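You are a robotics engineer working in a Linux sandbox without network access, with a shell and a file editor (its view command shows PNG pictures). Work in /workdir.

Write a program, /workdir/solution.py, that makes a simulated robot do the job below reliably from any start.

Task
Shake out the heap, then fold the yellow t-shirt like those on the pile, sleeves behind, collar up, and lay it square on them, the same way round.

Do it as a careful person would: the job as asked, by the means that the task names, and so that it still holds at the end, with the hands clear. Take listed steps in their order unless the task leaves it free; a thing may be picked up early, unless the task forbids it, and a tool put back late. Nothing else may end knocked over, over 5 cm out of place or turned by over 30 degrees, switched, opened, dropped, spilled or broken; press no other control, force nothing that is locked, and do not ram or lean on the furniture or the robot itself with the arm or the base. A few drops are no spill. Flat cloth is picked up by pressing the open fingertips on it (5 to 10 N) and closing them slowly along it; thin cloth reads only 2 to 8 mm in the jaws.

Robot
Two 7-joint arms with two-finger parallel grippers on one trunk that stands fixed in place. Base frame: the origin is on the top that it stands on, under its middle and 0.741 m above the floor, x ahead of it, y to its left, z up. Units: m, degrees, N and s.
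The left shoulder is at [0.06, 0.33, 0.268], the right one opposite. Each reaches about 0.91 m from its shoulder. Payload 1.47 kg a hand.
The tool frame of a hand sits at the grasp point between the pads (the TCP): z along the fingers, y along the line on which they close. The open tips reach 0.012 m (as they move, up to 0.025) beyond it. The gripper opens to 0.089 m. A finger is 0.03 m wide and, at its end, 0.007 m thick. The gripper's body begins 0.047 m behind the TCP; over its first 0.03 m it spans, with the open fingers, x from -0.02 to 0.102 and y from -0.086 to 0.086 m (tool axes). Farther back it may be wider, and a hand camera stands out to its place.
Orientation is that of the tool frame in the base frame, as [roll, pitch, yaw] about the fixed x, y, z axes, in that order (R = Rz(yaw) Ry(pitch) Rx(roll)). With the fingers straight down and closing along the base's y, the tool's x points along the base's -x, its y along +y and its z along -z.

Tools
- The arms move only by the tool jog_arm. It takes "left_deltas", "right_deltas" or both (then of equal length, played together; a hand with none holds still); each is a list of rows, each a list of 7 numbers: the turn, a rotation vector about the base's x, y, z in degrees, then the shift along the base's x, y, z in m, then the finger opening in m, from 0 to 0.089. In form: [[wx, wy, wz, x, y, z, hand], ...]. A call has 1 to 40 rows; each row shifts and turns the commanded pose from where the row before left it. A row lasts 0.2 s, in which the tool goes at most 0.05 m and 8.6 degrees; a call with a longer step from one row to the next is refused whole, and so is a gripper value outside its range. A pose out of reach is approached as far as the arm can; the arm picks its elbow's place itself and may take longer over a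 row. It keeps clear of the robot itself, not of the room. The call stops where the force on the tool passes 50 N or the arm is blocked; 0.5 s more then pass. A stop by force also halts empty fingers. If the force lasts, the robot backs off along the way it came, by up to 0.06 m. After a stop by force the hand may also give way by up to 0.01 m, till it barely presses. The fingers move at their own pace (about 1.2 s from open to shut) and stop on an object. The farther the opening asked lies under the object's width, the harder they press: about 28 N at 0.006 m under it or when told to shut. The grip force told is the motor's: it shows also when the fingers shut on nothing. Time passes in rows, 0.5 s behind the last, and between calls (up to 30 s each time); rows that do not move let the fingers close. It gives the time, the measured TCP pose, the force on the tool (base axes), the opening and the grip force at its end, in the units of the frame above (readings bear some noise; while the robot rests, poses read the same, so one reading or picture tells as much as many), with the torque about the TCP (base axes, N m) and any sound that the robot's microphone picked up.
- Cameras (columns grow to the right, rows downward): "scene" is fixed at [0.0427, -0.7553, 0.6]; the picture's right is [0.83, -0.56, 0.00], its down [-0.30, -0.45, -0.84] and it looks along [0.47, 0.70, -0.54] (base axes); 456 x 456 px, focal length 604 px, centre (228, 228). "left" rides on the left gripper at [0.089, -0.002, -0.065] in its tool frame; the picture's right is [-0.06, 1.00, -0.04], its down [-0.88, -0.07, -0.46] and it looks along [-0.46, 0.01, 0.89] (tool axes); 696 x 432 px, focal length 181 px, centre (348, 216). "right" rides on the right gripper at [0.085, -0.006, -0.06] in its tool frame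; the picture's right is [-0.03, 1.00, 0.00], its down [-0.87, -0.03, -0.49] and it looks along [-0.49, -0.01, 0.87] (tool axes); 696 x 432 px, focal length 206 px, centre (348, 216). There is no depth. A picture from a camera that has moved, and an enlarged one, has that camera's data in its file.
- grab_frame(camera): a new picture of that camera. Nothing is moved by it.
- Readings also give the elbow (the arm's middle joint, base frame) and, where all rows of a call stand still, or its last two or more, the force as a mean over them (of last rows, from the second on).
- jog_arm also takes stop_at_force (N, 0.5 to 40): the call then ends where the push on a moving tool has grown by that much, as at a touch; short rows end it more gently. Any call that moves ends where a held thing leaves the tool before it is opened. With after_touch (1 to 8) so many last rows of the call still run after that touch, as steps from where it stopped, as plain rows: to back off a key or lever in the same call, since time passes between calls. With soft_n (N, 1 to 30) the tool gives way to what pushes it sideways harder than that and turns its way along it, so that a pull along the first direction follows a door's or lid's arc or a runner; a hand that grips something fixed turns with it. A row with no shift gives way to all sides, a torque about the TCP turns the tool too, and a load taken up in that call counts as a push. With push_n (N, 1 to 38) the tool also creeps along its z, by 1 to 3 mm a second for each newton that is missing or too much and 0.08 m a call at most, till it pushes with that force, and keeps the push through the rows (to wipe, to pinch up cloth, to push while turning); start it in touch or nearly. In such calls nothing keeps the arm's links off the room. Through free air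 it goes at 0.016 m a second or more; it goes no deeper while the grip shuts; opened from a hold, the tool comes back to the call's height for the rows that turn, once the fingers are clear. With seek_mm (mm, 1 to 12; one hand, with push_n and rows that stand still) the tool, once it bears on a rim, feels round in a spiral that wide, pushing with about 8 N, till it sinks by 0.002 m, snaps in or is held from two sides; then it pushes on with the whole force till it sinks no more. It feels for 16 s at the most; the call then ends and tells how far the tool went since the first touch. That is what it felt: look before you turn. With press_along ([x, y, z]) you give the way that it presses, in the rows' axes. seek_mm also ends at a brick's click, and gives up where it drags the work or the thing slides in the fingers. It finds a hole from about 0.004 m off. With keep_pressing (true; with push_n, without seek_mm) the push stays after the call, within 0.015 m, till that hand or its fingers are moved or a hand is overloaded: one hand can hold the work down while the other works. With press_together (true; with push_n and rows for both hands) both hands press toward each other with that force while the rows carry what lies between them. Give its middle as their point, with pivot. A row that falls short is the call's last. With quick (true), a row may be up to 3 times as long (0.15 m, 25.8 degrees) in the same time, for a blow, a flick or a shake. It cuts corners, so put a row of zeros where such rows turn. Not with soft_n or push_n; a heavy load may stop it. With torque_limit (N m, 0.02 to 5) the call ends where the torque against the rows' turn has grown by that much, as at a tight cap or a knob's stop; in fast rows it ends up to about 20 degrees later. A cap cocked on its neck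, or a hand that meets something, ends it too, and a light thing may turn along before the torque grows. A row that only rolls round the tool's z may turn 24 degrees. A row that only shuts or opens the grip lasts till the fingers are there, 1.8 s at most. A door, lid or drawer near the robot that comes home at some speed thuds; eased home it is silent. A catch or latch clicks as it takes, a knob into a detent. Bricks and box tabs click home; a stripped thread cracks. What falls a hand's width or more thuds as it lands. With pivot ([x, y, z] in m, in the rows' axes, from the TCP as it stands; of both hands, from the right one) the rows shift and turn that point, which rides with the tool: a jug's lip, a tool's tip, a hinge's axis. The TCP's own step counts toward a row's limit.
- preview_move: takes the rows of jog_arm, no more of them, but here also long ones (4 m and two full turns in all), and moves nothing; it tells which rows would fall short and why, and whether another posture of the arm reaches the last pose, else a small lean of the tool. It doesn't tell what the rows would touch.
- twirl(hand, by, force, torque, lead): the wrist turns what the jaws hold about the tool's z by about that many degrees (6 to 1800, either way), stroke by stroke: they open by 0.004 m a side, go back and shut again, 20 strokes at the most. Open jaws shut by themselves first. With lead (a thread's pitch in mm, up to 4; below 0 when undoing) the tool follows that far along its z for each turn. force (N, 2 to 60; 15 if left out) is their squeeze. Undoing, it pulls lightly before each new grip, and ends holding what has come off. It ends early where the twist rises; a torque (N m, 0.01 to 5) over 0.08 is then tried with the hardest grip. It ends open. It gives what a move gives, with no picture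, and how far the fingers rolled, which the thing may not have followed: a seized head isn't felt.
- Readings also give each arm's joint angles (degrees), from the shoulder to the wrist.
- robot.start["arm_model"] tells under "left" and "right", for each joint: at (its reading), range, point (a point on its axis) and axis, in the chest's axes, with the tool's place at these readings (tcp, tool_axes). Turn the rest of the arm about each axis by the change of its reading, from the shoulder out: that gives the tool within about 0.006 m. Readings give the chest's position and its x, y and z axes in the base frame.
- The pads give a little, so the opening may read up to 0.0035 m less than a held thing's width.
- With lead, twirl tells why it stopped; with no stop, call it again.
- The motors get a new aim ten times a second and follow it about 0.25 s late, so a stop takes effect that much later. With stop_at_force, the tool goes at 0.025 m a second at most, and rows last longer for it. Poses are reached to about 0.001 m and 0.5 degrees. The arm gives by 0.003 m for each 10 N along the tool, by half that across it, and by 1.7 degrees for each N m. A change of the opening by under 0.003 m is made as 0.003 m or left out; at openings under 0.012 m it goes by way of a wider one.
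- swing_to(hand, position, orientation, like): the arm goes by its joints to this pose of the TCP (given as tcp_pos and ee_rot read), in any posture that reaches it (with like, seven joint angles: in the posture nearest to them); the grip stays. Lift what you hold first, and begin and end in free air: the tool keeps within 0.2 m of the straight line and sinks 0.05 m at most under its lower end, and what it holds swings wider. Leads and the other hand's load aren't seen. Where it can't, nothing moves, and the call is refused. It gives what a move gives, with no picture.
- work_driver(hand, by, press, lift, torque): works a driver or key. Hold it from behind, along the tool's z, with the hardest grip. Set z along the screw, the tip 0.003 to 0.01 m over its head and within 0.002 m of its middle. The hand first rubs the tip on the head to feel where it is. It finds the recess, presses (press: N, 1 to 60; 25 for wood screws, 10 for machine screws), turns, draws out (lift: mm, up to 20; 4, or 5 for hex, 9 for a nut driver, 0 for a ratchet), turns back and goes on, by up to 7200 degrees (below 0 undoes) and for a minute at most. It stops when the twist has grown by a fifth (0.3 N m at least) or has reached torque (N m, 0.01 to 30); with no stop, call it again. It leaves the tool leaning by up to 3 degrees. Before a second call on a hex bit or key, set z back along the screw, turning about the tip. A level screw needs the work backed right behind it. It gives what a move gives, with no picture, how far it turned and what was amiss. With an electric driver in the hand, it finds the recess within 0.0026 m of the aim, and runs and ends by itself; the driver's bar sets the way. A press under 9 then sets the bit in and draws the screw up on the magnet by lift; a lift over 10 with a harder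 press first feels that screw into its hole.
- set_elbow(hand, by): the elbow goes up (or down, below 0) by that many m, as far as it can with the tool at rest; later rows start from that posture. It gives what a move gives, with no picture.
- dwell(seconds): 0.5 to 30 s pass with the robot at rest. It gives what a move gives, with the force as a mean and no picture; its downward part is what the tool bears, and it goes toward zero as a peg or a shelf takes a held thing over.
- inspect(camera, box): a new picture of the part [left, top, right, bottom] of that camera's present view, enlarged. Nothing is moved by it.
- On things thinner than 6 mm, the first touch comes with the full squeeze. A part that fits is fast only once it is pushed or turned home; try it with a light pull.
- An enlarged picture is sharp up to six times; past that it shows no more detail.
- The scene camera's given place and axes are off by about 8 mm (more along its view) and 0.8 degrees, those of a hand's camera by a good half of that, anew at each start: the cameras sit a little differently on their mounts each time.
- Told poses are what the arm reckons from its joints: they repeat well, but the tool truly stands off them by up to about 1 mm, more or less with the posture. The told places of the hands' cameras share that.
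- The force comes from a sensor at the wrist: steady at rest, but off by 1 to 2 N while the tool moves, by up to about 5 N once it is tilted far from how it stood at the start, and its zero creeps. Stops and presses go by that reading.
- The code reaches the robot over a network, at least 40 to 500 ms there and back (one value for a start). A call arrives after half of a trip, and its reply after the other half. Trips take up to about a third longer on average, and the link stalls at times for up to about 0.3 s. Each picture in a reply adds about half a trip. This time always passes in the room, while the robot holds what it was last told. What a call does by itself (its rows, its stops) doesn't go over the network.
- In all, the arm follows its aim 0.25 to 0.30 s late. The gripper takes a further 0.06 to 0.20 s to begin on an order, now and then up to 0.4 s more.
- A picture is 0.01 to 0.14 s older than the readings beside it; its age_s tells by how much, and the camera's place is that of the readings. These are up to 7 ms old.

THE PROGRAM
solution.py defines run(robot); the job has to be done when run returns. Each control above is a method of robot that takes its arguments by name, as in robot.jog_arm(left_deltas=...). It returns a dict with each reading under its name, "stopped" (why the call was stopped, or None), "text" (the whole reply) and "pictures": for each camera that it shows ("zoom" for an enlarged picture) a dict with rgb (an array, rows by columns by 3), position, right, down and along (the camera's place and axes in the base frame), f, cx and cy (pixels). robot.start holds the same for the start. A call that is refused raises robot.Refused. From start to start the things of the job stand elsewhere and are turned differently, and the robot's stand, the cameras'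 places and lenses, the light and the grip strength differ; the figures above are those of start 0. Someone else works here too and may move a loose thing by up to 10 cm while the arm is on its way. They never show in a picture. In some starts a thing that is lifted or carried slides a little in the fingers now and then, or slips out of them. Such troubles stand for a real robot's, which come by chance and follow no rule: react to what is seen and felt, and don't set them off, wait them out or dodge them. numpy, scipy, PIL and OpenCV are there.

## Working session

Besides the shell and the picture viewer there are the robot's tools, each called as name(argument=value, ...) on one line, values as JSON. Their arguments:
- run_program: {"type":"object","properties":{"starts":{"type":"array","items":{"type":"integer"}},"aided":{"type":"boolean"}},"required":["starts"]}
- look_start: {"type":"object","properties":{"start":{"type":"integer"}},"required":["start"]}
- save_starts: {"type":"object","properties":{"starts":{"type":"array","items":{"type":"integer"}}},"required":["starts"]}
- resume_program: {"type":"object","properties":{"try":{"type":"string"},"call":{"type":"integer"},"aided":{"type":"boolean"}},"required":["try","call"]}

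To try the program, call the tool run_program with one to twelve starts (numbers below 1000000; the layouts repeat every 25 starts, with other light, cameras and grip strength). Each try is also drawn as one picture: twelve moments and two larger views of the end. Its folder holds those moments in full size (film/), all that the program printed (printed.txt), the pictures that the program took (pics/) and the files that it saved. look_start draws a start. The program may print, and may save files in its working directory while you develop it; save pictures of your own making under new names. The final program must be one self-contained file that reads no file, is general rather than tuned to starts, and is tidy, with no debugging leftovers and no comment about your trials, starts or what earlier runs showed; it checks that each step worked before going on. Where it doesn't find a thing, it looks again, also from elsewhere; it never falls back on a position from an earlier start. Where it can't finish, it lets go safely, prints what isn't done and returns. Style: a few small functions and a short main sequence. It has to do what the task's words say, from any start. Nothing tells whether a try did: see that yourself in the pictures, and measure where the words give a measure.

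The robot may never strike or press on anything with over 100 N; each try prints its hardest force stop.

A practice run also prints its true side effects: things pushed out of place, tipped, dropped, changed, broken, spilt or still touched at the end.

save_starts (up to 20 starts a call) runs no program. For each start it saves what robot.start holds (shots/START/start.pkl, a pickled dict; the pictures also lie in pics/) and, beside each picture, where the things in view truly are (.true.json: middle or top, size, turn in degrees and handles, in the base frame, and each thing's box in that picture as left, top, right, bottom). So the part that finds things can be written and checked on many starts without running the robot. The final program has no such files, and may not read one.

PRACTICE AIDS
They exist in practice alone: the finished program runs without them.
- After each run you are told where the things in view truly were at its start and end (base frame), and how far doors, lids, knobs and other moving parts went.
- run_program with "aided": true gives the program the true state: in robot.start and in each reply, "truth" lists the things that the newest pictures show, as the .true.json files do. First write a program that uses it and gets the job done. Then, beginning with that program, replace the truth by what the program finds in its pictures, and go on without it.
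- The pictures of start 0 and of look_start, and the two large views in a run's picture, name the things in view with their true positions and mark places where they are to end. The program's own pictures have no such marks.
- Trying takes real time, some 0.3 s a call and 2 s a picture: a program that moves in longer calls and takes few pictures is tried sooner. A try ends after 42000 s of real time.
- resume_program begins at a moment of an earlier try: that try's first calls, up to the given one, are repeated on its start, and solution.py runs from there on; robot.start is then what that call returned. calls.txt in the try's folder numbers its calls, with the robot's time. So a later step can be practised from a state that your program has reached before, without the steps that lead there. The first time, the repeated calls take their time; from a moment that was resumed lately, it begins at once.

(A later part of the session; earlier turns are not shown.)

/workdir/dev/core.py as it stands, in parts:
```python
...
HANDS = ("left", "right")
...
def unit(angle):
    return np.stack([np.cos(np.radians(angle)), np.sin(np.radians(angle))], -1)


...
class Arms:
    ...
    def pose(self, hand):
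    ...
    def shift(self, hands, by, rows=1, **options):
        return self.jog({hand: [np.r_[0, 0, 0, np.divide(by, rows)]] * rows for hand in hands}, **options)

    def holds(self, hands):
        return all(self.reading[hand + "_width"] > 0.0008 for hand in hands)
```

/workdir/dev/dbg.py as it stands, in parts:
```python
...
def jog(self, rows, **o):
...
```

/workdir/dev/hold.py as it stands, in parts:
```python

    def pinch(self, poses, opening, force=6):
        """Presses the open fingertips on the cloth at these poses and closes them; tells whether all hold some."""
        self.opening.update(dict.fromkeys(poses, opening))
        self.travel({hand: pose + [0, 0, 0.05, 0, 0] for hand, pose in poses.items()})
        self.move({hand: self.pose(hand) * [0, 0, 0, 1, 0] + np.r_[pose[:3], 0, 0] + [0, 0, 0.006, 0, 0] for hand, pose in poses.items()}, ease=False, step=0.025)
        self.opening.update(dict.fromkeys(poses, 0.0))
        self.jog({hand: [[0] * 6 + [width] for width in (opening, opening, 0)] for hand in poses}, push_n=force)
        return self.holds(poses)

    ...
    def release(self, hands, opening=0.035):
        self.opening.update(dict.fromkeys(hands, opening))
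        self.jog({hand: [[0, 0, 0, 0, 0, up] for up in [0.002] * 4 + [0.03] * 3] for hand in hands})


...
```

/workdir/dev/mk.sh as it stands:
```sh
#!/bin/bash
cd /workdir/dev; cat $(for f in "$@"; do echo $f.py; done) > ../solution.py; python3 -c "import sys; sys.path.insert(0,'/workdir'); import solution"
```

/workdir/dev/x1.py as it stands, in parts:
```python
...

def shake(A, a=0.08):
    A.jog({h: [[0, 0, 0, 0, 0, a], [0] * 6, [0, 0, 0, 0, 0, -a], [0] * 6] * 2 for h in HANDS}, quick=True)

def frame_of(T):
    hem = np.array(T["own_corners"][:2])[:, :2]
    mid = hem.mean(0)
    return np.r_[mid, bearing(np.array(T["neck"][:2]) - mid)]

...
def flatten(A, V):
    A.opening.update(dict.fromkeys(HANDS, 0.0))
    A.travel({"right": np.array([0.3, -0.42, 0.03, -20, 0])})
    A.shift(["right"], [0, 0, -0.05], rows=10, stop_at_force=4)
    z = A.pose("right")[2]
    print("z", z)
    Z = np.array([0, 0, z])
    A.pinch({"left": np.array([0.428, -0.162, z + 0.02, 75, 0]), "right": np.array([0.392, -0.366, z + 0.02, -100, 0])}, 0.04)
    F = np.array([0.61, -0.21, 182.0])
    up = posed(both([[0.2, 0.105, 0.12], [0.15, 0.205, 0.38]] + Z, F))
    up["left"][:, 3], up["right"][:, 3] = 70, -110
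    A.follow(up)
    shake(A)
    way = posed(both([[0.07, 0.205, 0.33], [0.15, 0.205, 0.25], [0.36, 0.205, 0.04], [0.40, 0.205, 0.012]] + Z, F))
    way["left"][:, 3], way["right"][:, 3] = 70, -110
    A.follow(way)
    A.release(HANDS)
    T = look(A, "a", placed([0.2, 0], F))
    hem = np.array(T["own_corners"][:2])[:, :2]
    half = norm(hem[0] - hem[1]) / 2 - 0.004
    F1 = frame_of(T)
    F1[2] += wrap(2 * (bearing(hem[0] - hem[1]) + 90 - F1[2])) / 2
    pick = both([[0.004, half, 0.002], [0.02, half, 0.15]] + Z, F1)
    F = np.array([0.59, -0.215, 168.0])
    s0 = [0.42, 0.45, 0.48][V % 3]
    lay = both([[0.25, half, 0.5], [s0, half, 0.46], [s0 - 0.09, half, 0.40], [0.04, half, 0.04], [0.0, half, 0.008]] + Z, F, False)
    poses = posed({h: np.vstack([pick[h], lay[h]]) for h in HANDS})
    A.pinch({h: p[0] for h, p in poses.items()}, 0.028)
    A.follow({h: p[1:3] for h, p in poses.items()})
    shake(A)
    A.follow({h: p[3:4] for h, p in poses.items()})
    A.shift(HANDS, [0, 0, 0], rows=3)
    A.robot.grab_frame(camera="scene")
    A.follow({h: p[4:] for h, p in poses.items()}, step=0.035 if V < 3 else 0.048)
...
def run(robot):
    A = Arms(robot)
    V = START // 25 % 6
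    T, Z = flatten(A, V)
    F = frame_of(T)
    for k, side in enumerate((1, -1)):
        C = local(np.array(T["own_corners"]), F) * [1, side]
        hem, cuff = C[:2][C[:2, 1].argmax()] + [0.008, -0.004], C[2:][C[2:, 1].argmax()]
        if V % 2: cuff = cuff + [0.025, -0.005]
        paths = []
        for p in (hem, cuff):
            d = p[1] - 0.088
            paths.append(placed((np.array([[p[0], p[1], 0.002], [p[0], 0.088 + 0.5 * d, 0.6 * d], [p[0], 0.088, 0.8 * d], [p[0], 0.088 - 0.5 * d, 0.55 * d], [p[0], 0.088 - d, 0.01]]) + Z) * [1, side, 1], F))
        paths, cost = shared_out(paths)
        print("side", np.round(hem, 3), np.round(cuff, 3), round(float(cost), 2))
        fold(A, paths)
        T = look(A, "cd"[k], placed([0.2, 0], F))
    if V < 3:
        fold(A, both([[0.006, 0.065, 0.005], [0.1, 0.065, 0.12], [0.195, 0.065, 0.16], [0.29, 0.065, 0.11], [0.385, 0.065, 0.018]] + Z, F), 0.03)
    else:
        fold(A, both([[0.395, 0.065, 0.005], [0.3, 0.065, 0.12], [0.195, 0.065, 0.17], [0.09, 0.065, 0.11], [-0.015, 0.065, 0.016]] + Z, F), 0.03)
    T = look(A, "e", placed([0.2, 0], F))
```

run_program(starts=[0,25,50,75,100,125], aided=true)

```text
start 0: the program crashed; ended at 58 s after 29 calls; force stops 0; side effects: child tee on the floor; picture: runs/013_start0/film.png
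truly, at the start (base frame, m): yellow t-shirt middle [0.414, -0.262, 0.031], its own corners (two of the hem, then the upper outer ends) [[0.353, -0.211, 0.0], [0.411, -0.255, 0.0], [0.382, -0.368, 0.0], [0.426, -0.169, 0.0]], the middle of its top edge [0.459, -0.336, 0.004], 20% lying open; folded t-shirt middle [0.213, 0.15, 0.03], turned 113.0 degrees; folded t-shirt middle [0.212, 0.159, 0.009], turned 110.0 degrees
truly, at the end (base frame, m): 
STOP t=5.1 stopped in row 8 (right hand): the force on the tool changed by as much as was asked; the commanded pose now lies on the row's line, as far along as the tool got []
z -0.0005999268918934833
a 0.2 -0.663
STOP t=42.5 None ['left hand out of reach, approached as far as the arm can: row 1 (row 1: the arm is stretched; short by 0.056 m and 0.0 degrees)']
Traceback (most recent call last):
  File "solution.py", line 425, in run
    T, Z = flatten(A, V)
           ~~~~~~~^^^^^^
  File "solution.py", line 420, in flatten
    return look(A, "b", placed([0.2, 0], F)), Z
           ~~~~^^^^^^^^^^^^^^^^^^^^^^^^^^^^^
  File "solution.py", line 358, in look
    T = [t for t in r["truth"] if "neck" in t][0]
        ~~~~~~~~~~~~~~~~~~~~~~~~~~~~~~~~~~~~~~^^^
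IndexError: list index out of range

start 25: the program ran to its end; ended at 109 s after 59 calls; force stops 1, the hardest at 91 N; side effects: none; picture: runs/013_start25/film.png
truly, at the start (base frame, m): yellow t-shirt middle [0.414, -0.262, 0.031], its own corners (two of the hem, then the upper outer ends) [[0.353, -0.211, 0.0], [0.411, -0.255, 0.0], [0.382, -0.368, 0.0], [0.426, -0.169, 0.0]], the middle of its top edge [0.459, -0.336, 0.004], 20% lying open; folded t-shirt middle [0.213, 0.15, 0.03], turned 113.0 degrees; folded t-shirt middle [0.212, 0.159, 0.009], turned 110.0 degrees
truly, at the end (base frame, m): yellow t-shirt middle [0.493, -0.216, 0.014], its own corners (two of the hem, then the upper outer ends) [[0.604, -0.117, 0.001], [0.386, -0.074, 0.009], [0.412, -0.252, 0.006], [0.478, -0.211, 0.0]], the middle of its top edge [0.519, -0.258, 0.007], 35% lying open
STOP t=5.0 stopped in row 9 (right hand): the force on the tool changed by as much as was asked; the commanded pose now lies on the row's line, as far along as the tool got []
z -0.0011999268918934831
STOP t=14.8 stopped in row 4 (left hand): the held thing left the tool; the commanded pose is now the measured one []
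a 0.31 0.063
STOP t=42.1 None ['left hand out of reach, approached as far as the arm can: row 1 (row 1: the arm is stretched; short by 0.051 m and 0.0 degrees)']
b 0.4 0.058
side [0.054 0.13 ] [ 0.135 -0.042] 2.01
held True [0.0032, 0.0023]
STOP t=70.9 stopped in row 3 (right hand): the force on the tool passed its limit at 91 N (the readings are from after the stop); the commanded pose is now the measured one []
c 0.39 0.055
side [-0.029  0.128] [0.167 0.099] 0.0
held True [0.0041, 0.0041]
d 0.35 0.053
STOP t=100.1 None ['left hand out of reach, approached as far as the arm can: row 10 (row 10: the arm would meet the other arm; short by 0.034 m and 3.0 degrees)']
STOP t=101.0 None ['left hand out of reach, approached as far as the arm can: row 1 (row 1: the arm would meet the other arm; short by 0.007 m and 0.0 degrees)']
held False [0.0, 0.0]
STOP t=103.9 None ['left hand out of reach, approached as far as the arm can: row 1 (row 1: the arm would meet the other arm; short by 0.005 m and 0.0 degrees)']
STOP t=105.5 None ['left hand out of reach, approached as far as the arm can: row 5 (row 5: the arm would meet the other arm; short by 0.021 m and 0.0 degrees)']
e 0.35 0.053

start 50: the program ran to its end; ended at 110 s after 59 calls; force stops 1, the hardest at 79 N; side effects: none; picture: runs/013_start50/film.png
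truly, at the start (base frame, m): yellow t-shirt middle [0.414, -0.262, 0.031], its own corners (two of the hem, then the upper outer ends) [[0.353, -0.211, 0.0], [0.411, -0.255, 0.0], [0.382, -0.368, 0.0], [0.426, -0.169, 0.0]], the middle of its top edge [0.459, -0.336, 0.004], 20% lying open; folded t-shirt middle [0.213, 0.15, 0.03], turned 113.0 degrees; folded t-shirt middle [0.212, 0.159, 0.009], turned 110.0 degrees
truly, at the end (base frame, m): yellow t-shirt middle [0.405, -0.276, 0.021], its own corners (two of the hem, then the upper outer ends) [[0.382, -0.223, 0.06], [0.27, -0.248, 0.0], [0.272, -0.296, 0.0], [0.464, -0.259, 0.0]], the middle of its top edge [0.366, -0.212, 0.001], 24% lying open; folded t-shirt middle [0.213, 0.15, 0.03], turned 113.0 degrees; folded t-shirt middle [0.212, 0.159, 0.009], turned 110.0 degrees
STOP t=4.9 stopped in row 8 (right hand): the force on the tool changed by as much as was asked; the commanded pose now lies on the row's line, as far along as the tool got []
z -0.0006999999999999958
a 0.27 0.053
STOP t=42.1 None ['left hand out of reach, approached as far as the arm can: row 1 (row 1: the arm is stretched; short by 0.052 m and 0.0 degrees)']
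b 0.36 0.052
side [-0.034  0.058] [0.122 0.086] 0.18
held True [0.0016, 0.0032]
c 0.36 0.051
side [0.022 0.033] [ 0.304 -0.018] 0.0
held True [0.0024, 0.0032]
STOP t=87.8 stopped in row 3 (right hand): the force on the tool passed its limit at 79 N (the readings are from after the stop); the commanded pose is now the measured one []
d 0.36 0.051
held False [0.0, 0.0032]
STOP t=105.4 None ['left hand out of reach, approached as far as the arm can: row 12 (row 12: the arm would meet the other arm; short by 0.012 m and 0.0 degrees)']
STOP t=109.1 None ["left hand out of reach, approached as far as the arm can: row 5 (row 5: the arm would meet the robot's body; short by 0.004 m and 3.0 degrees)"]
e 0.24 0.071

start 75: the program crashed; ended at 63 s after 29 calls; force stops 0; side effects: child tee on the floor; picture: runs/013_start75/film.png
truly, at the start (base frame, m): yellow t-shirt middle [0.414, -0.262, 0.031], its own corners (two of the hem, then the upper outer ends) [[0.353, -0.211, 0.0], [0.411, -0.255, 0.0], [0.382, -0.368, 0.0], [0.426, -0.169, 0.0]], the middle of its top edge [0.459, -0.336, 0.004], 20% lying open; folded t-shirt middle [0.213, 0.15, 0.03], turned 113.0 degrees; folded t-shirt middle [0.212, 0.159, 0.009], turned 110.0 degrees
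truly, at the end (base frame, m): 
STOP t=5.6 stopped in row 8 (right hand): the force on the tool changed by as much as was asked; the commanded pose now lies on the row's line, as far along as the tool got []
z -0.0007999999999999986
a 0.21 -0.659
STOP t=48.8 None ['left hand out of reach, approached as far as the arm can: row 1 (row 1: the arm is stretched; short by 0.018 m and 0.0 degrees)']
STOP t=50.3 None ['right hand out of reach, approached as far as the arm can: row 2 (row 2: the arm would meet the other arm; short by 0.009 m and 0.0 degrees)']
STOP t=53.9 stopped in row 2 (left hand): the arm was blocked (hand on the other arm); the commanded pose is now the measured one ['left hand out of reach, approached as far as the arm can: row 1 (row 1: the arm would meet the other arm; short by 0.007 m and 1.0 degrees)', 'right hand out of reach, approached as far as the arm can: row 1 (row 1: the arm would meet the other arm; short by 0.009 m and 0.0 degrees)']
STOP t=56.1 None ['left hand out of reach, approached as far as the arm can: row 5 (row 5: the arm is stretched; short by 0.027 m and 0.0 degrees)']
Traceback (most recent call last):
  File "solution.py", line 425, in run
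    T, Z = flatten(A, V)
           ~~~~~~~^^^^^^
  File "solution.py", line 420, in flatten
    return look(A, "b", placed([0.2, 0], F)), Z
           ~~~~^^^^^^^^^^^^^^^^^^^^^^^^^^^^^
  File "solution.py", line 358, in look
    T = [t for t in r["truth"] if "neck" in t][0]
        ~~~~~~~~~~~~~~~~~~~~~~~~~~~~~~~~~~~~~~^^^
IndexError: list index out of range

start 100: the program ran to its end; ended at 109 s after 59 calls; force stops 2, the hardest at 61 N; side effects: none; picture: runs/013_start100/film.png
truly, at the start (base frame, m): yellow t-shirt middle [0.414, -0.262, 0.031], its own corners (two of the hem, then the upper outer ends) [[0.353, -0.211, 0.0], [0.411, -0.255, 0.0], [0.382, -0.368, 0.0], [0.426, -0.169, 0.0]], the middle of its top edge [0.459, -0.336, 0.004], 20% lying open; folded t-shirt middle [0.213, 0.15, 0.03], turned 113.0 degrees
truly, at the end (base frame, m): yellow t-shirt middle [0.513, -0.203, 0.014], its own corners (two of the hem, then the upper outer ends) [[0.633, -0.112, 0.017], [0.403, -0.048, 0.0], [0.531, -0.283, 0.038], [0.491, -0.267, 0.006]], the middle of its top edge [0.598, -0.288, 0.012], 33% lying open
STOP t=4.7 stopped in row 8 (right hand): the force on the tool passed its limit at 50 N (the readings are from after the stop); the commanded pose is now the measured one []
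z -0.0007999634459188998
STOP t=15.2 stopped in row 4 (left hand): the held thing left the tool; the commanded pose is now the measured one []
a 0.31 0.066
STOP t=41.4 None ['left hand out of reach, approached as far as the arm can: row 1 (row 1: the arm is stretched; short by 0.05 m and 0.0 degrees)']
b 0.39 0.048
side [0.06  0.092] [ 0.173 -0.094] 1.0
held True [0.0048, 0.0053]
STOP t=67.6 stopped in row 4 (right hand): the force on the tool passed its limit at 61 N (the readings are from after the stop); the commanded pose is now the measured one []
c 0.39 0.045
side [-0.043  0.094] [0.211 0.171] 0.0
held True [0.0015, 0.0032]
d 0.33 0.057
STOP t=94.0 None ['left hand out of reach, approached as far as the arm can: row 15 (row 15: the arm is stretched; short by 0.014 m and 4.0 degrees)']
STOP t=94.8 None ['left hand out of reach, approached as far as the arm can: row 1 (row 1: the arm is stretched; short by 0.018 m and 1.0 degrees)']
STOP t=96.1 None ['left hand out of reach, approached as far as the arm can: row 2 (row 2: the arm is stretched; short by 0.0 m and 0.0 degrees)']
held True [0.0299, 0.0296]
STOP t=100.9 None ['left hand out of reach, approached as far as the arm can: row 11 (row 11: the arm would meet the other arm; short by 0.01 m and 2.0 degrees)']
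STOP t=103.7 None ['left hand out of reach, approached as far as the arm can: row 7 (row 7: the arm is stretched; short by 0.027 m and 0.0 degrees)']
e 0.33 0.057

start 125: the program ran to its end; ended at 103 s after 59 calls; force stops 3, the hardest at 114 N; side effects: none; picture: runs/013_start125/film.png
truly, at the start (base frame, m): yellow t-shirt middle [0.413, -0.262, 0.031], its own corners (two of the hem, then the upper outer ends) [[0.353, -0.211, 0.0], [0.411, -0.255, 0.0], [0.382, -0.368, 0.0], [0.426, -0.169, 0.0]], the middle of its top edge [0.459, -0.336, 0.004], 20% lying open; folded t-shirt middle [0.213, 0.15, 0.03], turned 113.0 degrees; folded t-shirt middle [0.212, 0.158, 0.009], turned 110.0 degrees
truly, at the end (base frame, m): yellow t-shirt middle [0.428, -0.216, 0.019], its own corners (two of the hem, then the upper outer ends) [[0.354, -0.156, 0.001], [0.347, -0.126, 0.0], [0.381, -0.266, 0.018], [0.373, -0.217, 0.0]], the middle of its top edge [0.439, -0.231, 0.026], 31% lying open
STOP t=5.0 stopped in row 9 (right hand): the force on the tool changed by as much as was asked; the commanded pose now lies on the row's line, as far along as the tool got []
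z -0.0009998537837869678
a 0.24 0.059
STOP t=42.0 None ['left hand out of reach, approached as far as the arm can: row 1 (row 1: the arm is stretched; short by 0.052 m and 0.0 degrees)']
STOP t=49.3 stopped in row 16 (right hand): the force on the tool passed its limit at 114 N (the readings are from after the stop) (hand on the other arm); the commanded pose is now the measured one []
b 0.32 0.084
side [-0.002 -0.003] [ 0.116 -0.048] 1.06
held True [0.0016, 0.0032]
STOP t=63.8 stopped in row 3 (right hand): the force on the tool passed its limit at 74 N (the readings are from after the stop); the commanded pose is now the measured one []
c 0.32 0.071
side [ 0.024 -0.01 ] [0.163 0.026] 1.4
held True [0.0052, 0.004]
STOP t=81.2 stopped in row 4 (left hand): the force on the tool passed its limit at 60 N (the readings are from after the stop); the commanded pose is now the measured one []
d 0.31 0.069
STOP t=93.3 None ['left hand out of reach, approached as far as the arm can: row 13 (row 13: the arm is stretched; short by 0.01 m and 3.0 degrees)']
STOP t=95.0 None ['left hand out of reach, approached as far as the arm can: row 1 (row 1: the arm is stretched; short by 0.013 m and 0.0 degrees)']
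STOP t=95.8 None ['left hand out of reach, approached as far as the arm can: row 1 (row 1: the arm is stretched; short by 0.0 m and 0.0 degrees)']
held True [0.0296, 0.0304]
STOP t=98.3 None ['left hand out of reach, approached as far as the arm can: row 9 (row 9: the arm would meet the other arm; short by 0.009 m and 2.0 degrees)', 'right hand out of reach, approached as far as the arm can: row 9 (row 9: the arm would meet the other arm; short by 0.02 m and 0.0 degrees)']
STOP t=100.0 None ['left hand out of reach, approached as far as the arm can: row 5 (row 5: the arm would meet the other arm; short by 0.023 m and 0.0 degrees)']
STOP t=102.5 None ['left hand out of reach, approached as far as the arm can: row 1 (row 1: the arm would meet the other arm; short by 0.024 m and 4.0 degrees)']
e 0.31 0.069
```

```bash
cd /workdir; for s in 0 25 50; do echo == $s; head -12 runs/013_start$s/log.txt | cut -c1-230; done; grep -v '^   |' runs/005_start25/printed.txt | head -8 | cut -c1-200;  sed -n '/^def run/,$p' runs/005_start25/solution.py | head -20
```

```text
== 0
jog 10 {'quick': True} 2s t=2.8 ('l', [0.39, -0.038, 0.275, -180.0, 0.0], [0.0, -0.1, 0.2], 0.0) ('r', [0.299, -0.42, 0.03, -19.9, -0.199], [0.1, -0.3, 0.0], 0.0)
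jog 10 {'stop_at_force': 4} 2s t=5.1 ('r', [0.299, -0.42, -0.001, -20.1, -0.099], [-0.1, 0.3, 0.7], 0.0)
STOP t=5.1 stopped in row 8 (right hand): the force on the tool changed by as much as was asked; the commanded pose now lies on the row's line, as far along as the tool got []
jog 16 {'quick': True} 4s t=9.8 ('l', [0.428, -0.163, 0.07, 74.8, -0.062], [-0.1, -0.3, 0.1], 0.04) ('r', [0.392, -0.366, 0.069, -99.9, -0.013], [0.2, -0.1, 0.0], 0.04)
jog 2 {} 15s t=11.8 ('l', [0.427, -0.161, 0.024, 74.8, -0.062], [0.1, -0.1, 0.1], 0.04) ('r', [0.392, -0.366, 0.026, -99.901, 0.213], [0.2, 0.1, -0.1], 0.04)
jog 3 {'push_n': 6} 70s t=15.7 ('l', [0.428, -0.162, 0.002, 74.8, 0.123], [-1.0, 0.8, 6.3], 0.0) ('r', [0.393, -0.366, 0.005, -99.901, 0.312], [-0.8, -0.5, 5.4], 0.002)
strain 0.0
jog 13 {} 78s t=19.0 ('l', [0.453, -0.008, 0.375, 70.1, -0.187], [-0.2, 0.2, -0.1], 0.0) ('r', [0.466, -0.42, 0.377, -109.9, -0.298], [-0.1, 0.0, -0.5], 0.0016)
jog 8 {'quick': True} 46s t=21.8 ('l', [0.453, -0.009, 0.375, 70.1, -0.187], [-0.1, -0.2, 0.0], 0.0) ('r', [0.466, -0.42, 0.378, -109.9, -0.185], [-0.1, -0.1, -0.3], 0.0016)
strain 0.01572230844670011
jog 16 {} 68s t=25.7 ('l', [0.203, -0.019, 0.012, 70.1, 0.134], [-0.1, -0.1, 0.0], 0.0) ('r', [0.218, -0.429, 0.012, -110.13, 0.299], [0.9, -0.3, 0.6], 0.0016)
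jog 7 {} 28s t=27.8 ('l', [0.203, -0.02, 0.11, 70.0, 0.276], [0.2, 0.1, -0.3], 0.0348) ('r', [0.217, -0.429, 0.11, -110.033, -6.725], [0.1, -0.1, -0.2], 0.0348)
== 25
jog 10 {'quick': True} 2s t=2.6 ('l', [0.462, -0.008, 0.262, -180.0, -0.0], [0.1, -0.1, 0.2], 0.0) ('r', [0.299, -0.419, 0.031, -20.2, -0.301], [-0.4, 0.6, 0.0], 0.0)
jog 10 {'stop_at_force': 4} 2s t=5.0 ('r', [0.3, -0.42, -0.001, -20.4, -0.1], [-0.1, 0.3, 1.4], 0.0)
STOP t=5.0 stopped in row 9 (right hand): the force on the tool changed by as much as was asked; the commanded pose now lies on the row's line, as far along as the tool got []
jog 16 {'quick': True} 3s t=8.8 ('l', [0.43, -0.164, 0.075, 75.2, 0.438], [0.1, -0.2, 2.0], 0.04) ('r', [0.391, -0.365, 0.069, -99.601, -0.505], [0.5, 0.1, -0.5], 0.04)
jog 3 {} 6s t=10.1 ('l', [0.426, -0.16, 0.019, 75.0, -0.455], [-0.2, 0.2, 0.1], 0.04) ('r', [0.392, -0.367, 0.024, -99.499, 0.189], [0.3, 0.0, 0.1], 0.04)
jog 3 {'push_n': 6} 55s t=13.5 ('l', [0.426, -0.16, 0.003, 74.999, -0.252], [-0.7, 1.6, 5.8], 0.0) ('r', [0.393, -0.367, 0.005, -99.502, 0.416], [-0.1, 0.3, 4.8], 0.0023)
strain 0.0
jog 13 {} 30s t=14.8 ('l', [0.412, -0.126, 0.075, 71.702, -0.28], [-0.1, 0.1, -0.6], 0.0) ('r', [0.405, -0.336, 0.079, -106.7, -0.027], [0.1, 0.0, -0.3], 0.0023)
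STOP t=14.8 stopped in row 4 (left hand): the held thing left the tool; the commanded pose is now the measured one []
jog 8 {'quick': True} 53s t=17.1 ('l', [0.412, -0.126, 0.074, 71.702, -0.363], [-0.3, -0.1, -0.3], 0.0) ('r', [0.405, -0.336, 0.079, -106.7, 0.069], [0.1, -0.1, -0.1], 0.0023)
strain 0.01580332535890072
jog 22 {} 95s t=22.1 ('l', [0.203, -0.019, 0.011, 69.9, -0.08], [0.2, 0.0, 0.0], 0.0) ('r', [0.218, -0.429, 0.011, -109.81, -0.144], [0.4, -0.5, -0.2], 0.0023)
== 50
jog 10 {'quick': True} 2s t=2.7 ('l', [0.315, -0.054, 0.348, -180.0, 0.139], [-0.3, -0.1, -0.2], 0.0) ('r', [0.3, -0.42, 0.03, -19.7, -0.2], [0.2, 0.6, 0.4], 0.0)
jog 10 {'stop_at_force': 4} 2s t=4.9 ('r', [0.3, -0.42, -0.001, -20.0, 0.0], [0.4, 0.4, 0.9], 0.0)
STOP t=4.9 stopped in row 8 (right hand): the force on the tool changed by as much as was asked; the commanded pose now lies on the row's line, as far along as the tool got []
jog 16 {'quick': True} 3s t=8.7 ('l', [0.43, -0.164, 0.074, 75.101, 0.343], [-0.2, -0.4, 0.9], 0.04) ('r', [0.392, -0.366, 0.069, -99.8, -0.2], [-0.2, 0.4, -0.3], 0.04)
jog 2 {} 5s t=9.7 ('l', [0.426, -0.161, 0.021, 74.901, -0.169], [0.4, 0.2, 0.7], 0.04) ('r', [0.393, -0.367, 0.025, -99.7, -0.006], [0.0, 0.0, 0.3], 0.04)
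jog 3 {'push_n': 6} 57s t=13.3 ('l', [0.426, -0.162, 0.002, 74.9, -0.079], [-0.2, 0.6, 5.9], 0.0) ('r', [0.393, -0.367, 0.005, -100.2, 0.1], [-0.6, 0.6, 5.4], 0.0024)
strain 0.0
jog 13 {} 71s t=16.5 ('l', [0.452, -0.009, 0.375, 70.401, -0.202], [0.4, 0.0, -0.1], 0.0) ('r', [0.467, -0.421, 0.378, -109.7, 0.099], [-0.1, 0.4, -0.7], 0.0024)
jog 8 {'quick': True} 44s t=19.2 ('l', [0.452, -0.009, 0.375, 70.301, -0.238], [0.1, 0.5, 0.1], 0.0) ('r', [0.466, -0.42, 0.377, -109.6, 0.198], [0.1, 0.2, -0.1], 0.0024)
strain 0.01573596124004962
jog 16 {} 63s t=23.1 ('l', [0.203, -0.019, 0.011, 69.8, 0.08], [0.1, 0.1, -0.3], 0.0) ('r', [0.218, -0.429, 0.011, -110.18, -0.316], [0.6, 0.2, 0.0], 0.0024)
jog 7 {} 32s t=25.2 ('l', [0.204, -0.019, 0.11, 69.8, 0.08], [0.4, 0.0, 0.1], 0.0347) ('r', [0.218, -0.429, 0.109, -110.095, -7.081], [-0.3, 0.2, 0.2], 0.0344)
25 15:44:06
jog 13 3s t=3.4  ('l', [0.4273, -0.1621, 0.1998], [0.1, -0.2, -0.1], 0.04) ('r', [0.3917, -0.366, 0.2002], [0.1, -0.3, 0.0], 0.0397)
jog 4 15s t=5.6  ('l', [0.4288, -0.1627, 0.0366], [-0.1, -0.1, 0.1], 0.04) ('r', [0.3926, -0.3663, 0.0401], [0.0, 0.0, -0.1], 0.0397)
jog 8 178s t=14.1  ('l', [0.4286, -0.1639, 0.0279], [-1.2, -0.1, 6.0], 0.0043) ('r', [0.3938, -0.3664, 0.0257], [-0.7, 0.1, 5.9], 0.0072)
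pic left None {'own_corners': [[0.354, -0.21, 0.0], [0.411, -0.256, 0.0], [0.392, -0.371, 0.001], [0.427, -0.17, 0.007]], 'neck': [0.459, -0.337, 0.004], 'lies_open': 0.19, 'top_z': 0.11}
pic right None {'own_corners': [[0.354, -0.21, 0.0], [0.411, -0.256, 0.0], [0.392, -0.371, 0.001], [0.427, -0.17, 0.007]], 'neck': [0.459, -0.337, 0.004], 'lies_open': 0.19, 'top_z': 0.11}
jog 12 58s t=18.3  ('l', [0.4196, -0.0382, 0.4949], [-0.2, -1.0, -0.2], 0.0043) ('r', [0.3589, -0.4395, 0.4975], [0.1, 0.8, -0.3], 0.0049)
pic scene None {'own_corners': [[0.404, -0.09, 0.203], [0.364, -0.381, 0.212], [0.357, -0.443, 0.473], [0.418, -0.044, 0.474]], 'neck': [0.406, -0.228, 0.365], 'lies_open': 0.15, 'top_z': 0.492}
def run(robot):
    A = Arms(robot)
    print(START, time.strftime("%H:%M:%S"))
    L, R = [0.428, -0.162], [0.392, -0.366]
    if START == 25:
        A.fast(left=pose("left", L + [0.2], 75, w=0.04), right=pose("right", R + [0.2], -100, w=0.04))
        A.move(left=pose("left", L + [0.035], 75, w=0.04), right=pose("right", R + [0.04], -100, w=0.04))
        A.pinch(HANDS)
        A.pic("left"); A.pic("right")
        A.move(left=[A.at("left", dz=0.15), pose("left", [0.42, -0.04, 0.5], 80)], right=[A.at("right", dz=0.15), pose("right", [0.36, -0.44, 0.5], -100)])
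        A.pic("scene"); A.pic("left"); A.pic("right")
    if START == 50:
        A.fast(left=pose("left", [0.3, 0.3, 0.4], lean=70 * unit(-80), heading=-80, w=OPEN), right=pose("right", L + [0.2], 75, w=0.04))
        A.move(right=pose("right", L + [0.035], 75, w=0.04))
        A.pinch(["right"], n=1)
        A.move(right=pose("right", [0.4, -0.25, 0.6], 75, 30))
        A.pic("scene"); A.pic("left"); A.pic("right")
    if START == 75:
        A.fast(left=pose("left", [0.3, 0.3, 0.4], lean=70 * unit(-80), heading=-80, w=OPEN), right=pose("right", R + [0.2], -100, w=0.04))
        A.move(right=[pose("right", R + [0.024], -100, w=0.04), pose("right", R + [0.024], -100, w=0.04), pose("right", R + [0.0245], -100, w=0.03),pose("right", R + [0.025], -100, w=0.02),pose("right", R + [0.0255], -100, w=0.0),pose("right", R + [0.026], -100, w=0.0)])
```

View /workdir/runs/013_start0/film.png

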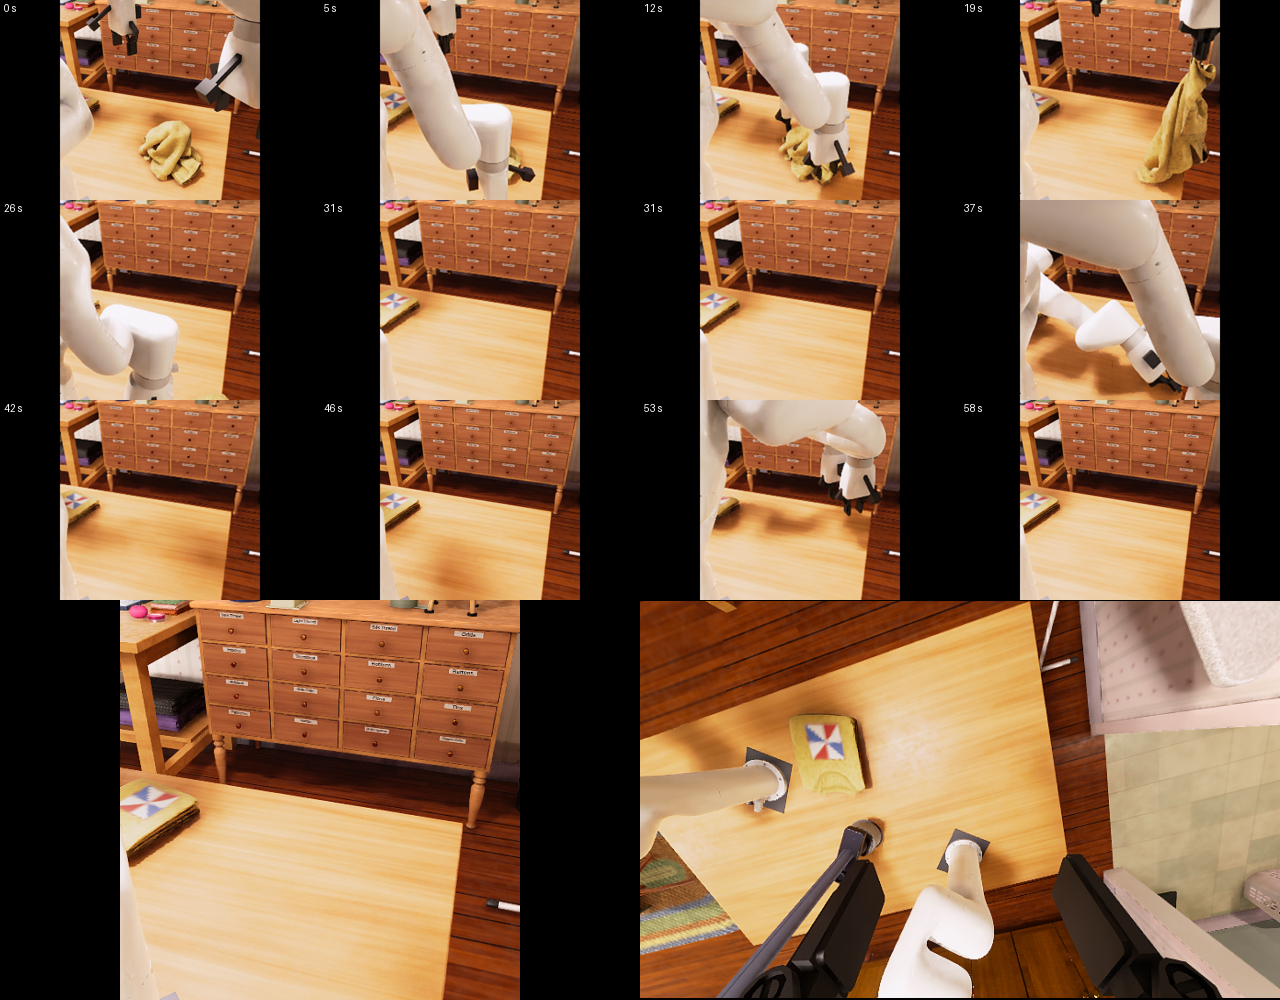

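```bash
cd /workdir && for s in 25 50 100 125; do echo == $s; grep -B2 "passed its limit" runs/013_start$s/log.txt | cut -c1-230; done; grep -B2 -A1 "row 1: the arm is stretched; short by 0.05" runs/013_start25/log.txt | cut -c1-230; grep -B2 "row 15: the arm is stretched" runs/013_start100/log.txt | cut -c1-230
```

```text
== 25
jog 3 {'push_n': 6} 148s t=69.7 ('l', [0.604, -0.138, 0.002, 34.088, -0.048], [-1.0, 1.1, 6.7], 0.0032) ('r', [0.447, -0.243, 0.005, -146.1, -0.057], [-0.3, -0.8, 6.2], 0.0023)
jog 22 {} 30s t=70.9 ('l', [0.599, -0.137, 0.001, 37.696, 0.06], [-0.4, 0.1, 0.4], 0.0032) ('r', [0.466, -0.241, 0.005, -142.2, 0.142], [-0.6, 0.1, 3.7], 0.0023)
STOP t=70.9 stopped in row 3 (right hand): the force on the tool passed its limit at 91 N (the readings are from after the stop); the commanded pose is now the measured one []
== 50
jog 3 {'push_n': 6} 92s t=86.7 ('l', [0.478, -0.101, 0.002, 45.502, 0.31], [-0.1, -0.5, 5.9], 0.0024) ('r', [0.275, -0.304, 0.002, 44.899, 0.251], [0.0, 0.9, 5.6], 0.0032)
jog 12 {} 15s t=87.8 ('l', [0.477, -0.1, 0.003, 44.197, 1.5], [-0.6, 0.0, 1.7], 0.0024) ('r', [0.278, -0.294, 0.002, 43.499, -0.332], [-0.1, -0.3, 2.2], 0.0029)
STOP t=87.8 stopped in row 3 (right hand): the force on the tool passed its limit at 79 N (the readings are from after the stop); the commanded pose is now the measured one []
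== 100
jog 10 {'quick': True} 2s t=2.6 ('l', [0.462, -0.009, 0.328, -180.0, 0.064], [0.0, -0.1, 0.0], 0.0) ('r', [0.3, -0.42, 0.03, -19.8, -0.3], [-0.5, 0.3, 0.3], 0.0)
jog 10 {'stop_at_force': 4} 2s t=4.7 ('r', [0.3, -0.421, -0.001, -20.0, 0.001], [0.1, 0.0, 0.8], 0.0)
STOP t=4.7 stopped in row 8 (right hand): the force on the tool passed its limit at 50 N (the readings are from after the stop); the commanded pose is now the measured one []
--
jog 3 {'push_n': 6} 163s t=65.7 ('l', [0.608, -0.124, 0.004, 42.701, -0.236], [0.1, -0.2, 6.3], 0.0048) ('r', [0.447, -0.269, 0.004, -137.5, 0.028], [-0.3, 0.7, 6.4], 0.0053)
jog 23 {} 48s t=67.6 ('l', [0.608, -0.124, 0.005, 45.706, 0.099], [0.3, -0.1, 2.0], 0.0044) ('r', [0.471, -0.264, 0.004, -134.108, 1.3], [-1.6, -0.2, 5.9], 0.0048)
STOP t=67.6 stopped in row 4 (right hand): the force on the tool passed its limit at 61 N (the readings are from after the stop); the commanded pose is now the measured one []
== 125
jog 3 {} 12s t=45.5 ('l', [0.131, -0.067, 0.442, 78.449, -3.494], [2.2, 3.1, -32.7], 0.0) ('r', [0.111, -0.161, 0.471, -102.01, 3.621], [-1.5, -3.3, 32.5], 0.002)
jog 16 {} 46s t=49.3 ('l', [0.547, -0.144, 0.0, 79.385, -5.688], [2.9, -1.5, -6.0], 0.0) ('r', [0.541, -0.249, 0.038, -100.6, 0.004], [-2.5, 1.9, 5.5], 0.002)
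STOP t=49.3 stopped in row 16 (right hand): the force on the tool passed its limit at 114 N (the readings are from after the stop) (hand on the other arm); the commanded pose is now the measured one []
--
jog 3 {'push_n': 6} 69s t=61.6 ('l', [0.348, -0.122, 0.003, 98.501, 0.406], [-0.5, 1.4, 6.5], 0.0016) ('r', [0.366, -0.247, 0.007, -81.699, 0.385], [1.2, 0.4, 6.2], 0.0032)
jog 15 {} 73s t=63.8 ('l', [0.351, -0.123, 0.004, 99.602, 0.893], [0.0, 0.1, 2.4], 0.0016) ('r', [0.387, -0.238, 0.005, -80.095, 1.174], [-4.6, -1.6, 27.7], 0.0028)
STOP t=63.8 stopped in row 3 (right hand): the force on the tool passed its limit at 74 N (the readings are from after the stop); the commanded pose is now the measured one []
--
jog 3 {'push_n': 6} 135s t=78.9 ('l', [0.372, -0.14, 0.006, 105.201, 0.601], [0.6, 1.7, 6.2], 0.0052) ('r', [0.408, -0.277, 0.005, -75.8, 0.08], [0.4, -0.7, 6.0], 0.004)
jog 12 {} 58s t=81.2 ('l', [0.366, -0.161, 0.007, 109.515, 3.014], [0.0, 0.3, 3.3], 0.0044) ('r', [0.405, -0.283, 0.004, -69.956, 3.172], [1.1, 0.5, 9.9], 0.004)
STOP t=81.2 stopped in row 4 (left hand): the force on the tool passed its limit at 60 N (the readings are from after the stop); the commanded pose is now the measured one []
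jog 17 {} 62s t=40.7 ('l', [0.363, -0.078, 0.494, 78.048, 0.858], [-0.1, -0.1, 0.2], 0.002) ('r', [0.326, -0.247, 0.496, -101.801, -0.447], [-0.1, 0.0, -0.6], 0.0029)
jog 8 {'quick': True} 20s t=42.1 ('l', [0.362, -0.077, 0.524, 78.058, -4.251], [-0.1, -0.1, 0.1], 0.002) ('r', [0.326, -0.246, 0.576, -101.7, -0.398], [0.1, 0.0, -0.6], 0.0029)
STOP t=42.1 None ['left hand out of reach, approached as far as the arm can: row 1 (row 1: the arm is stretched; short by 0.051 m and 0.0 degrees)']
jog 8 {} 30s t=44.5 ('l', [0.168, -0.037, 0.459, 77.8, -0.176], [0.0, 0.1, -0.3], 0.002) ('r', [0.132, -0.207, 0.458, -102.1, 0.19], [0.1, 0.0, -0.4], 0.0029)
strain 7.873453158941812
jog 16 {'quick': True} 4s t=94.0 ('l', [0.513, -0.471, 0.155, -167.811, -4.252], [0.0, 0.4, -0.2], 0.0299) ('r', [0.647, -0.456, 0.15, 11.8, 0.142], [0.1, 0.4, 0.1], 0.0296)
STOP t=94.0 None ['left hand out of reach, approached as far as the arm can: row 15 (row 15: the arm is stretched; short by 0.014 m and 4.0 degrees)']
```

```bash
cd /workdir && python3 - <<'E'
s=open('dev/x1.py').read()
s=s.replace('''    A.shift(["right"], [0, 0, -0.05], rows=10, stop_at_force=4)
''','''    A.shift(["right"], [0, 0, 0], rows=14, push_n=4)
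''').replace('z = A.pose("right")[2]','z = A.pose("right")[2] + 0.001')
s=s.replace('''    A.pinch({"left": np.array([0.428, -0.162, z + 0.02, 75, 0]), "right": np.array([0.392, -0.366, z + 0.02, -100, 0])}, 0.04)
''','''    for k in range(3):
        d = 0.01 * (k + (V >= 4)) * unit(78)
        if A.pinch({"left": np.r_[[0.428, -0.162] - d, z + 0.006, 75, 0], "right": np.array([0.392, -0.366, z + 0.011, -100, 0])}, 0.04, mode=[1, 1, 2, 2, 2, 0][V]): break
        print("miss"); A.release(HANDS)
    print([A.reading[h + "_width"] for h in HANDS])
''')
s=s.replace('''def shake(A, a=0.08):
    A.jog({h: [[0, 0, 0, 0, 0, a], [0] * 6, [0, 0, 0, 0, 0, -a], [0] * 6] * 2 for h in HANDS}, quick=True)''','''def shake(A, a=-0.07):
    A.jog({h: [[0, 0, 0, 0, 0, a], [0] * 6, [0, 0, 0, 0, 0, -a], [0] * 6] * 2 for h in HANDS}, quick=True)
    assert A.holds(HANDS)''')
s=s.replace('''    hem = np.array(T["own_corners"][:2])[:, :2]
    half''','''    assert T["lies_open"] > 0.5
    hem = np.array(T["own_corners"][:2])[:, :2]
    half''').replace("[[0.25, half, 0.5],","[[0.25, half, 0.52],")
s=s.replace('''    F = frame_of(T)
    for k, side''','''    assert T["lies_open"] > 0.8
    F = frame_of(T)
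    for k, side''').replace("            d = p[1] - 0.088\n","            d = p[1] - 0.088\n            assert d > 0.03\n")
s=s.replace("def run(robot):","def run(robot):\n    try: job(robot)\n    except AssertionError as e: print('abort', e.__traceback__.tb_next.tb_lineno)\n\ndef job(robot):")
open('dev/x1.py','w').write(s)
s=open('dev/hold.py').read()
s=s.replace("def pinch(self, poses, opening, force=6):","def pinch(self, poses, opening, force=6, mode=0):")
s=s.replace('''        self.jog({hand: [[0] * 6 + [width] for width in (opening, opening, 0)] for hand in poses}, push_n=force)
''','''        rows = [[0] * 6 + [width] for width in (opening, opening, 0)]
        if mode == 1: rows = [[0] * 6 + [width] for width in [opening] * 4 + [0.03, 0.02, 0.01, 0]]
        if mode == 2: rows = [[0] * 6 + [opening]] * 4 + [[0, 0, 0.3 * (-1) ** k, 0, 0, 0, w] for k, w in enumerate(np.r_[np.arange(opening - 0.005, 0.012, -0.005), 0, 0])]
        self.jog({hand: rows for hand in poses}, push_n=force)
''')
open('dev/hold.py','w').write(s)
E
dev/mk.sh core hold cam table dbg x1
```

```text
(no output)
```

run_program(starts=[0,25,50,75,100,125], aided=true)

```text
start 0: the program ran to its end; ended at 49 s after 19 calls; force stops 0; side effects: none; picture: runs/014_start0/film.png
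truly, at the start (base frame, m): yellow t-shirt middle [0.414, -0.262, 0.031], its own corners (two of the hem, then the upper outer ends) [[0.353, -0.211, 0.0], [0.411, -0.255, 0.0], [0.382, -0.368, 0.0], [0.426, -0.169, 0.0]], the middle of its top edge [0.459, -0.336, 0.004], 20% lying open; folded t-shirt middle [0.213, 0.15, 0.03], turned 113.0 degrees; folded t-shirt middle [0.212, 0.159, 0.009], turned 110.0 degrees
truly, at the end (base frame, m): yellow t-shirt middle [0.279, -0.207, 0.006], its own corners (two of the hem, then the upper outer ends) [[0.445, -0.045, 0.003], [0.458, -0.36, 0.001], [0.216, -0.429, 0.01], [0.196, -0.027, 0.023]], the middle of its top edge [0.316, -0.212, 0.005], 63% lying open
z 0.008100073108106516
[0.004, 0.0048]
a 0.63 0.041
STOP t=46.8 None ['left hand out of reach, approached as far as the arm can: row 14 (row 14: joint 1 at its end (1 is at the shoulder); short by 0.027 m and 1.0 degrees)']
abort 438

start 25: the program ran to its end; ended at 44 s after 19 calls; force stops 0; side effects: none; picture: runs/014_start25/film.png
truly, at the start (base frame, m): yellow t-shirt middle [0.414, -0.262, 0.031], its own corners (two of the hem, then the upper outer ends) [[0.353, -0.211, 0.0], [0.411, -0.255, 0.0], [0.382, -0.368, 0.0], [0.426, -0.169, 0.0]], the middle of its top edge [0.459, -0.336, 0.004], 20% lying open; folded t-shirt middle [0.213, 0.15, 0.03], turned 113.0 degrees; folded t-shirt middle [0.212, 0.159, 0.009], turned 110.0 degrees
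truly, at the end (base frame, m): yellow t-shirt middle [0.275, -0.208, 0.008], its own corners (two of the hem, then the upper outer ends) [[0.447, -0.056, 0.004], [0.444, -0.369, 0.003], [0.222, -0.427, 0.01], [0.213, -0.018, 0.013]], the middle of its top edge [0.315, -0.212, 0.005], 61% lying open
z 0.008400182770071426
[0.0035, 0.0049]
a 0.61 0.045
STOP t=41.6 None ['left hand out of reach, approached as far as the arm can: row 14 (row 14: joint 1 at its end (1 is at the shoulder); short by 0.027 m and 1.0 degrees)']
abort 438

start 50: the program ran to its end; ended at 39 s after 19 calls; force stops 1, the hardest at 68 N; side effects: child tee is still touched; picture: runs/014_start50/film.png
truly, at the start (base frame, m): yellow t-shirt middle [0.414, -0.262, 0.031], its own corners (two of the hem, then the upper outer ends) [[0.353, -0.211, 0.0], [0.411, -0.255, 0.0], [0.382, -0.368, 0.0], [0.426, -0.169, 0.0]], the middle of its top edge [0.459, -0.336, 0.004], 20% lying open; folded t-shirt middle [0.213, 0.15, 0.03], turned 113.0 degrees; folded t-shirt middle [0.212, 0.159, 0.009], turned 110.0 degrees
truly, at the end (base frame, m): yellow t-shirt middle [0.28, -0.207, 0.006], its own corners (two of the hem, then the upper outer ends) [[0.447, -0.038, 0.001], [0.467, -0.354, 0.0], [0.231, -0.444, 0.007], [0.195, -0.029, 0.023]], the middle of its top edge [0.322, -0.208, 0.005], 64% lying open; folded t-shirt middle [0.213, 0.15, 0.03], turned 113.0 degrees; folded t-shirt middle [0.212, 0.159, 0.009], turned 110.0 degrees
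z 0.009200036554081099
[0.0045, 0.0045]
a 0.64 0.034
STOP t=37.0 stopped in row 3 (right hand): the held thing left the tool; the commanded pose is now the measured one []
STOP t=38.9 stopped in row 7 (left hand): the force on the tool passed its limit at 68 N (the readings are from after the stop); the commanded pose is now the measured one []
abort 438

start 75: the program ran to its end; ended at 53 s after 19 calls; force stops 0; side effects: child tee is still touched; picture: runs/014_start75/film.png
truly, at the start (base frame, m): yellow t-shirt middle [0.414, -0.262, 0.031], its own corners (two of the hem, then the upper outer ends) [[0.353, -0.211, 0.0], [0.411, -0.255, 0.0], [0.382, -0.368, 0.0], [0.426, -0.169, 0.0]], the middle of its top edge [0.459, -0.336, 0.004], 20% lying open; folded t-shirt middle [0.213, 0.15, 0.03], turned 113.0 degrees; folded t-shirt middle [0.212, 0.159, 0.009], turned 110.0 degrees
truly, at the end (base frame, m): yellow t-shirt middle [0.317, -0.301, 0.223], its own corners (two of the hem, then the upper outer ends) [[0.311, -0.319, 0.23], [0.316, -0.299, 0.517], [0.341, -0.378, 0.181], [0.332, -0.227, 0.027]], the middle of its top edge [0.291, -0.389, 0.078], 17% lying open
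z 0.00910014621621303
[0.0039, 0.0047]
a 0.63 0.037
abort 438

start 100: the program ran to its end; ended at 42 s after 19 calls; force stops 0; side effects: child tee is still touched; picture: runs/014_start100/film.png
truly, at the start (base frame, m): yellow t-shirt middle [0.414, -0.262, 0.031], its own corners (two of the hem, then the upper outer ends) [[0.353, -0.211, 0.0], [0.411, -0.255, 0.0], [0.382, -0.368, 0.0], [0.426, -0.169, 0.0]], the middle of its top edge [0.459, -0.336, 0.004], 20% lying open; folded t-shirt middle [0.213, 0.15, 0.03], turned 113.0 degrees
truly, at the end (base frame, m): yellow t-shirt middle [0.381, -0.046, 0.174], its own corners (two of the hem, then the upper outer ends) [[0.383, -0.023, 0.468], [0.387, 0.052, 0.179], [0.422, -0.167, 0.002], [0.344, 0.017, 0.142]], the middle of its top edge [0.309, -0.02, 0.028], 15% lying open
z 0.00930007310810652
[0.0068, 0.0041]
a 0.63 0.033
STOP t=39.2 None ['left hand out of reach, approached as far as the arm can: row 14 (row 14: joint 1 at its end (1 is at the shoulder); short by 0.019 m and 1.0 degrees)']
abort 438

start 125: the program ran to its end; ended at 40 s after 19 calls; force stops 0; side effects: none; picture: runs/014_start125/film.png
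truly, at the start (base frame, m): yellow t-shirt middle [0.413, -0.262, 0.031], its own corners (two of the hem, then the upper outer ends) [[0.353, -0.211, 0.0], [0.411, -0.255, 0.0], [0.382, -0.368, 0.0], [0.426, -0.169, 0.0]], the middle of its top edge [0.459, -0.336, 0.004], 20% lying open; folded t-shirt middle [0.213, 0.15, 0.03], turned 113.0 degrees; folded t-shirt middle [0.212, 0.158, 0.009], turned 110.0 degrees
truly, at the end (base frame, m): yellow t-shirt middle [0.275, -0.188, 0.007], its own corners (two of the hem, then the upper outer ends) [[0.45, -0.044, 0.003], [0.45, -0.346, 0.003], [0.236, -0.415, 0.011], [0.208, -0.008, 0.017]], the middle of its top edge [0.314, -0.188, 0.005], 63% lying open; folded t-shirt middle [0.213, 0.15, 0.03], turned 113.0 degrees; folded t-shirt middle [0.212, 0.158, 0.009], turned 110.0 degrees
z 0.008900328986061756
[0.006, 0.002]
a 0.63 0.033
STOP t=38.2 stopped in row 4 (right hand): the held thing left the tool; the commanded pose is now the measured one []
abort 438
```

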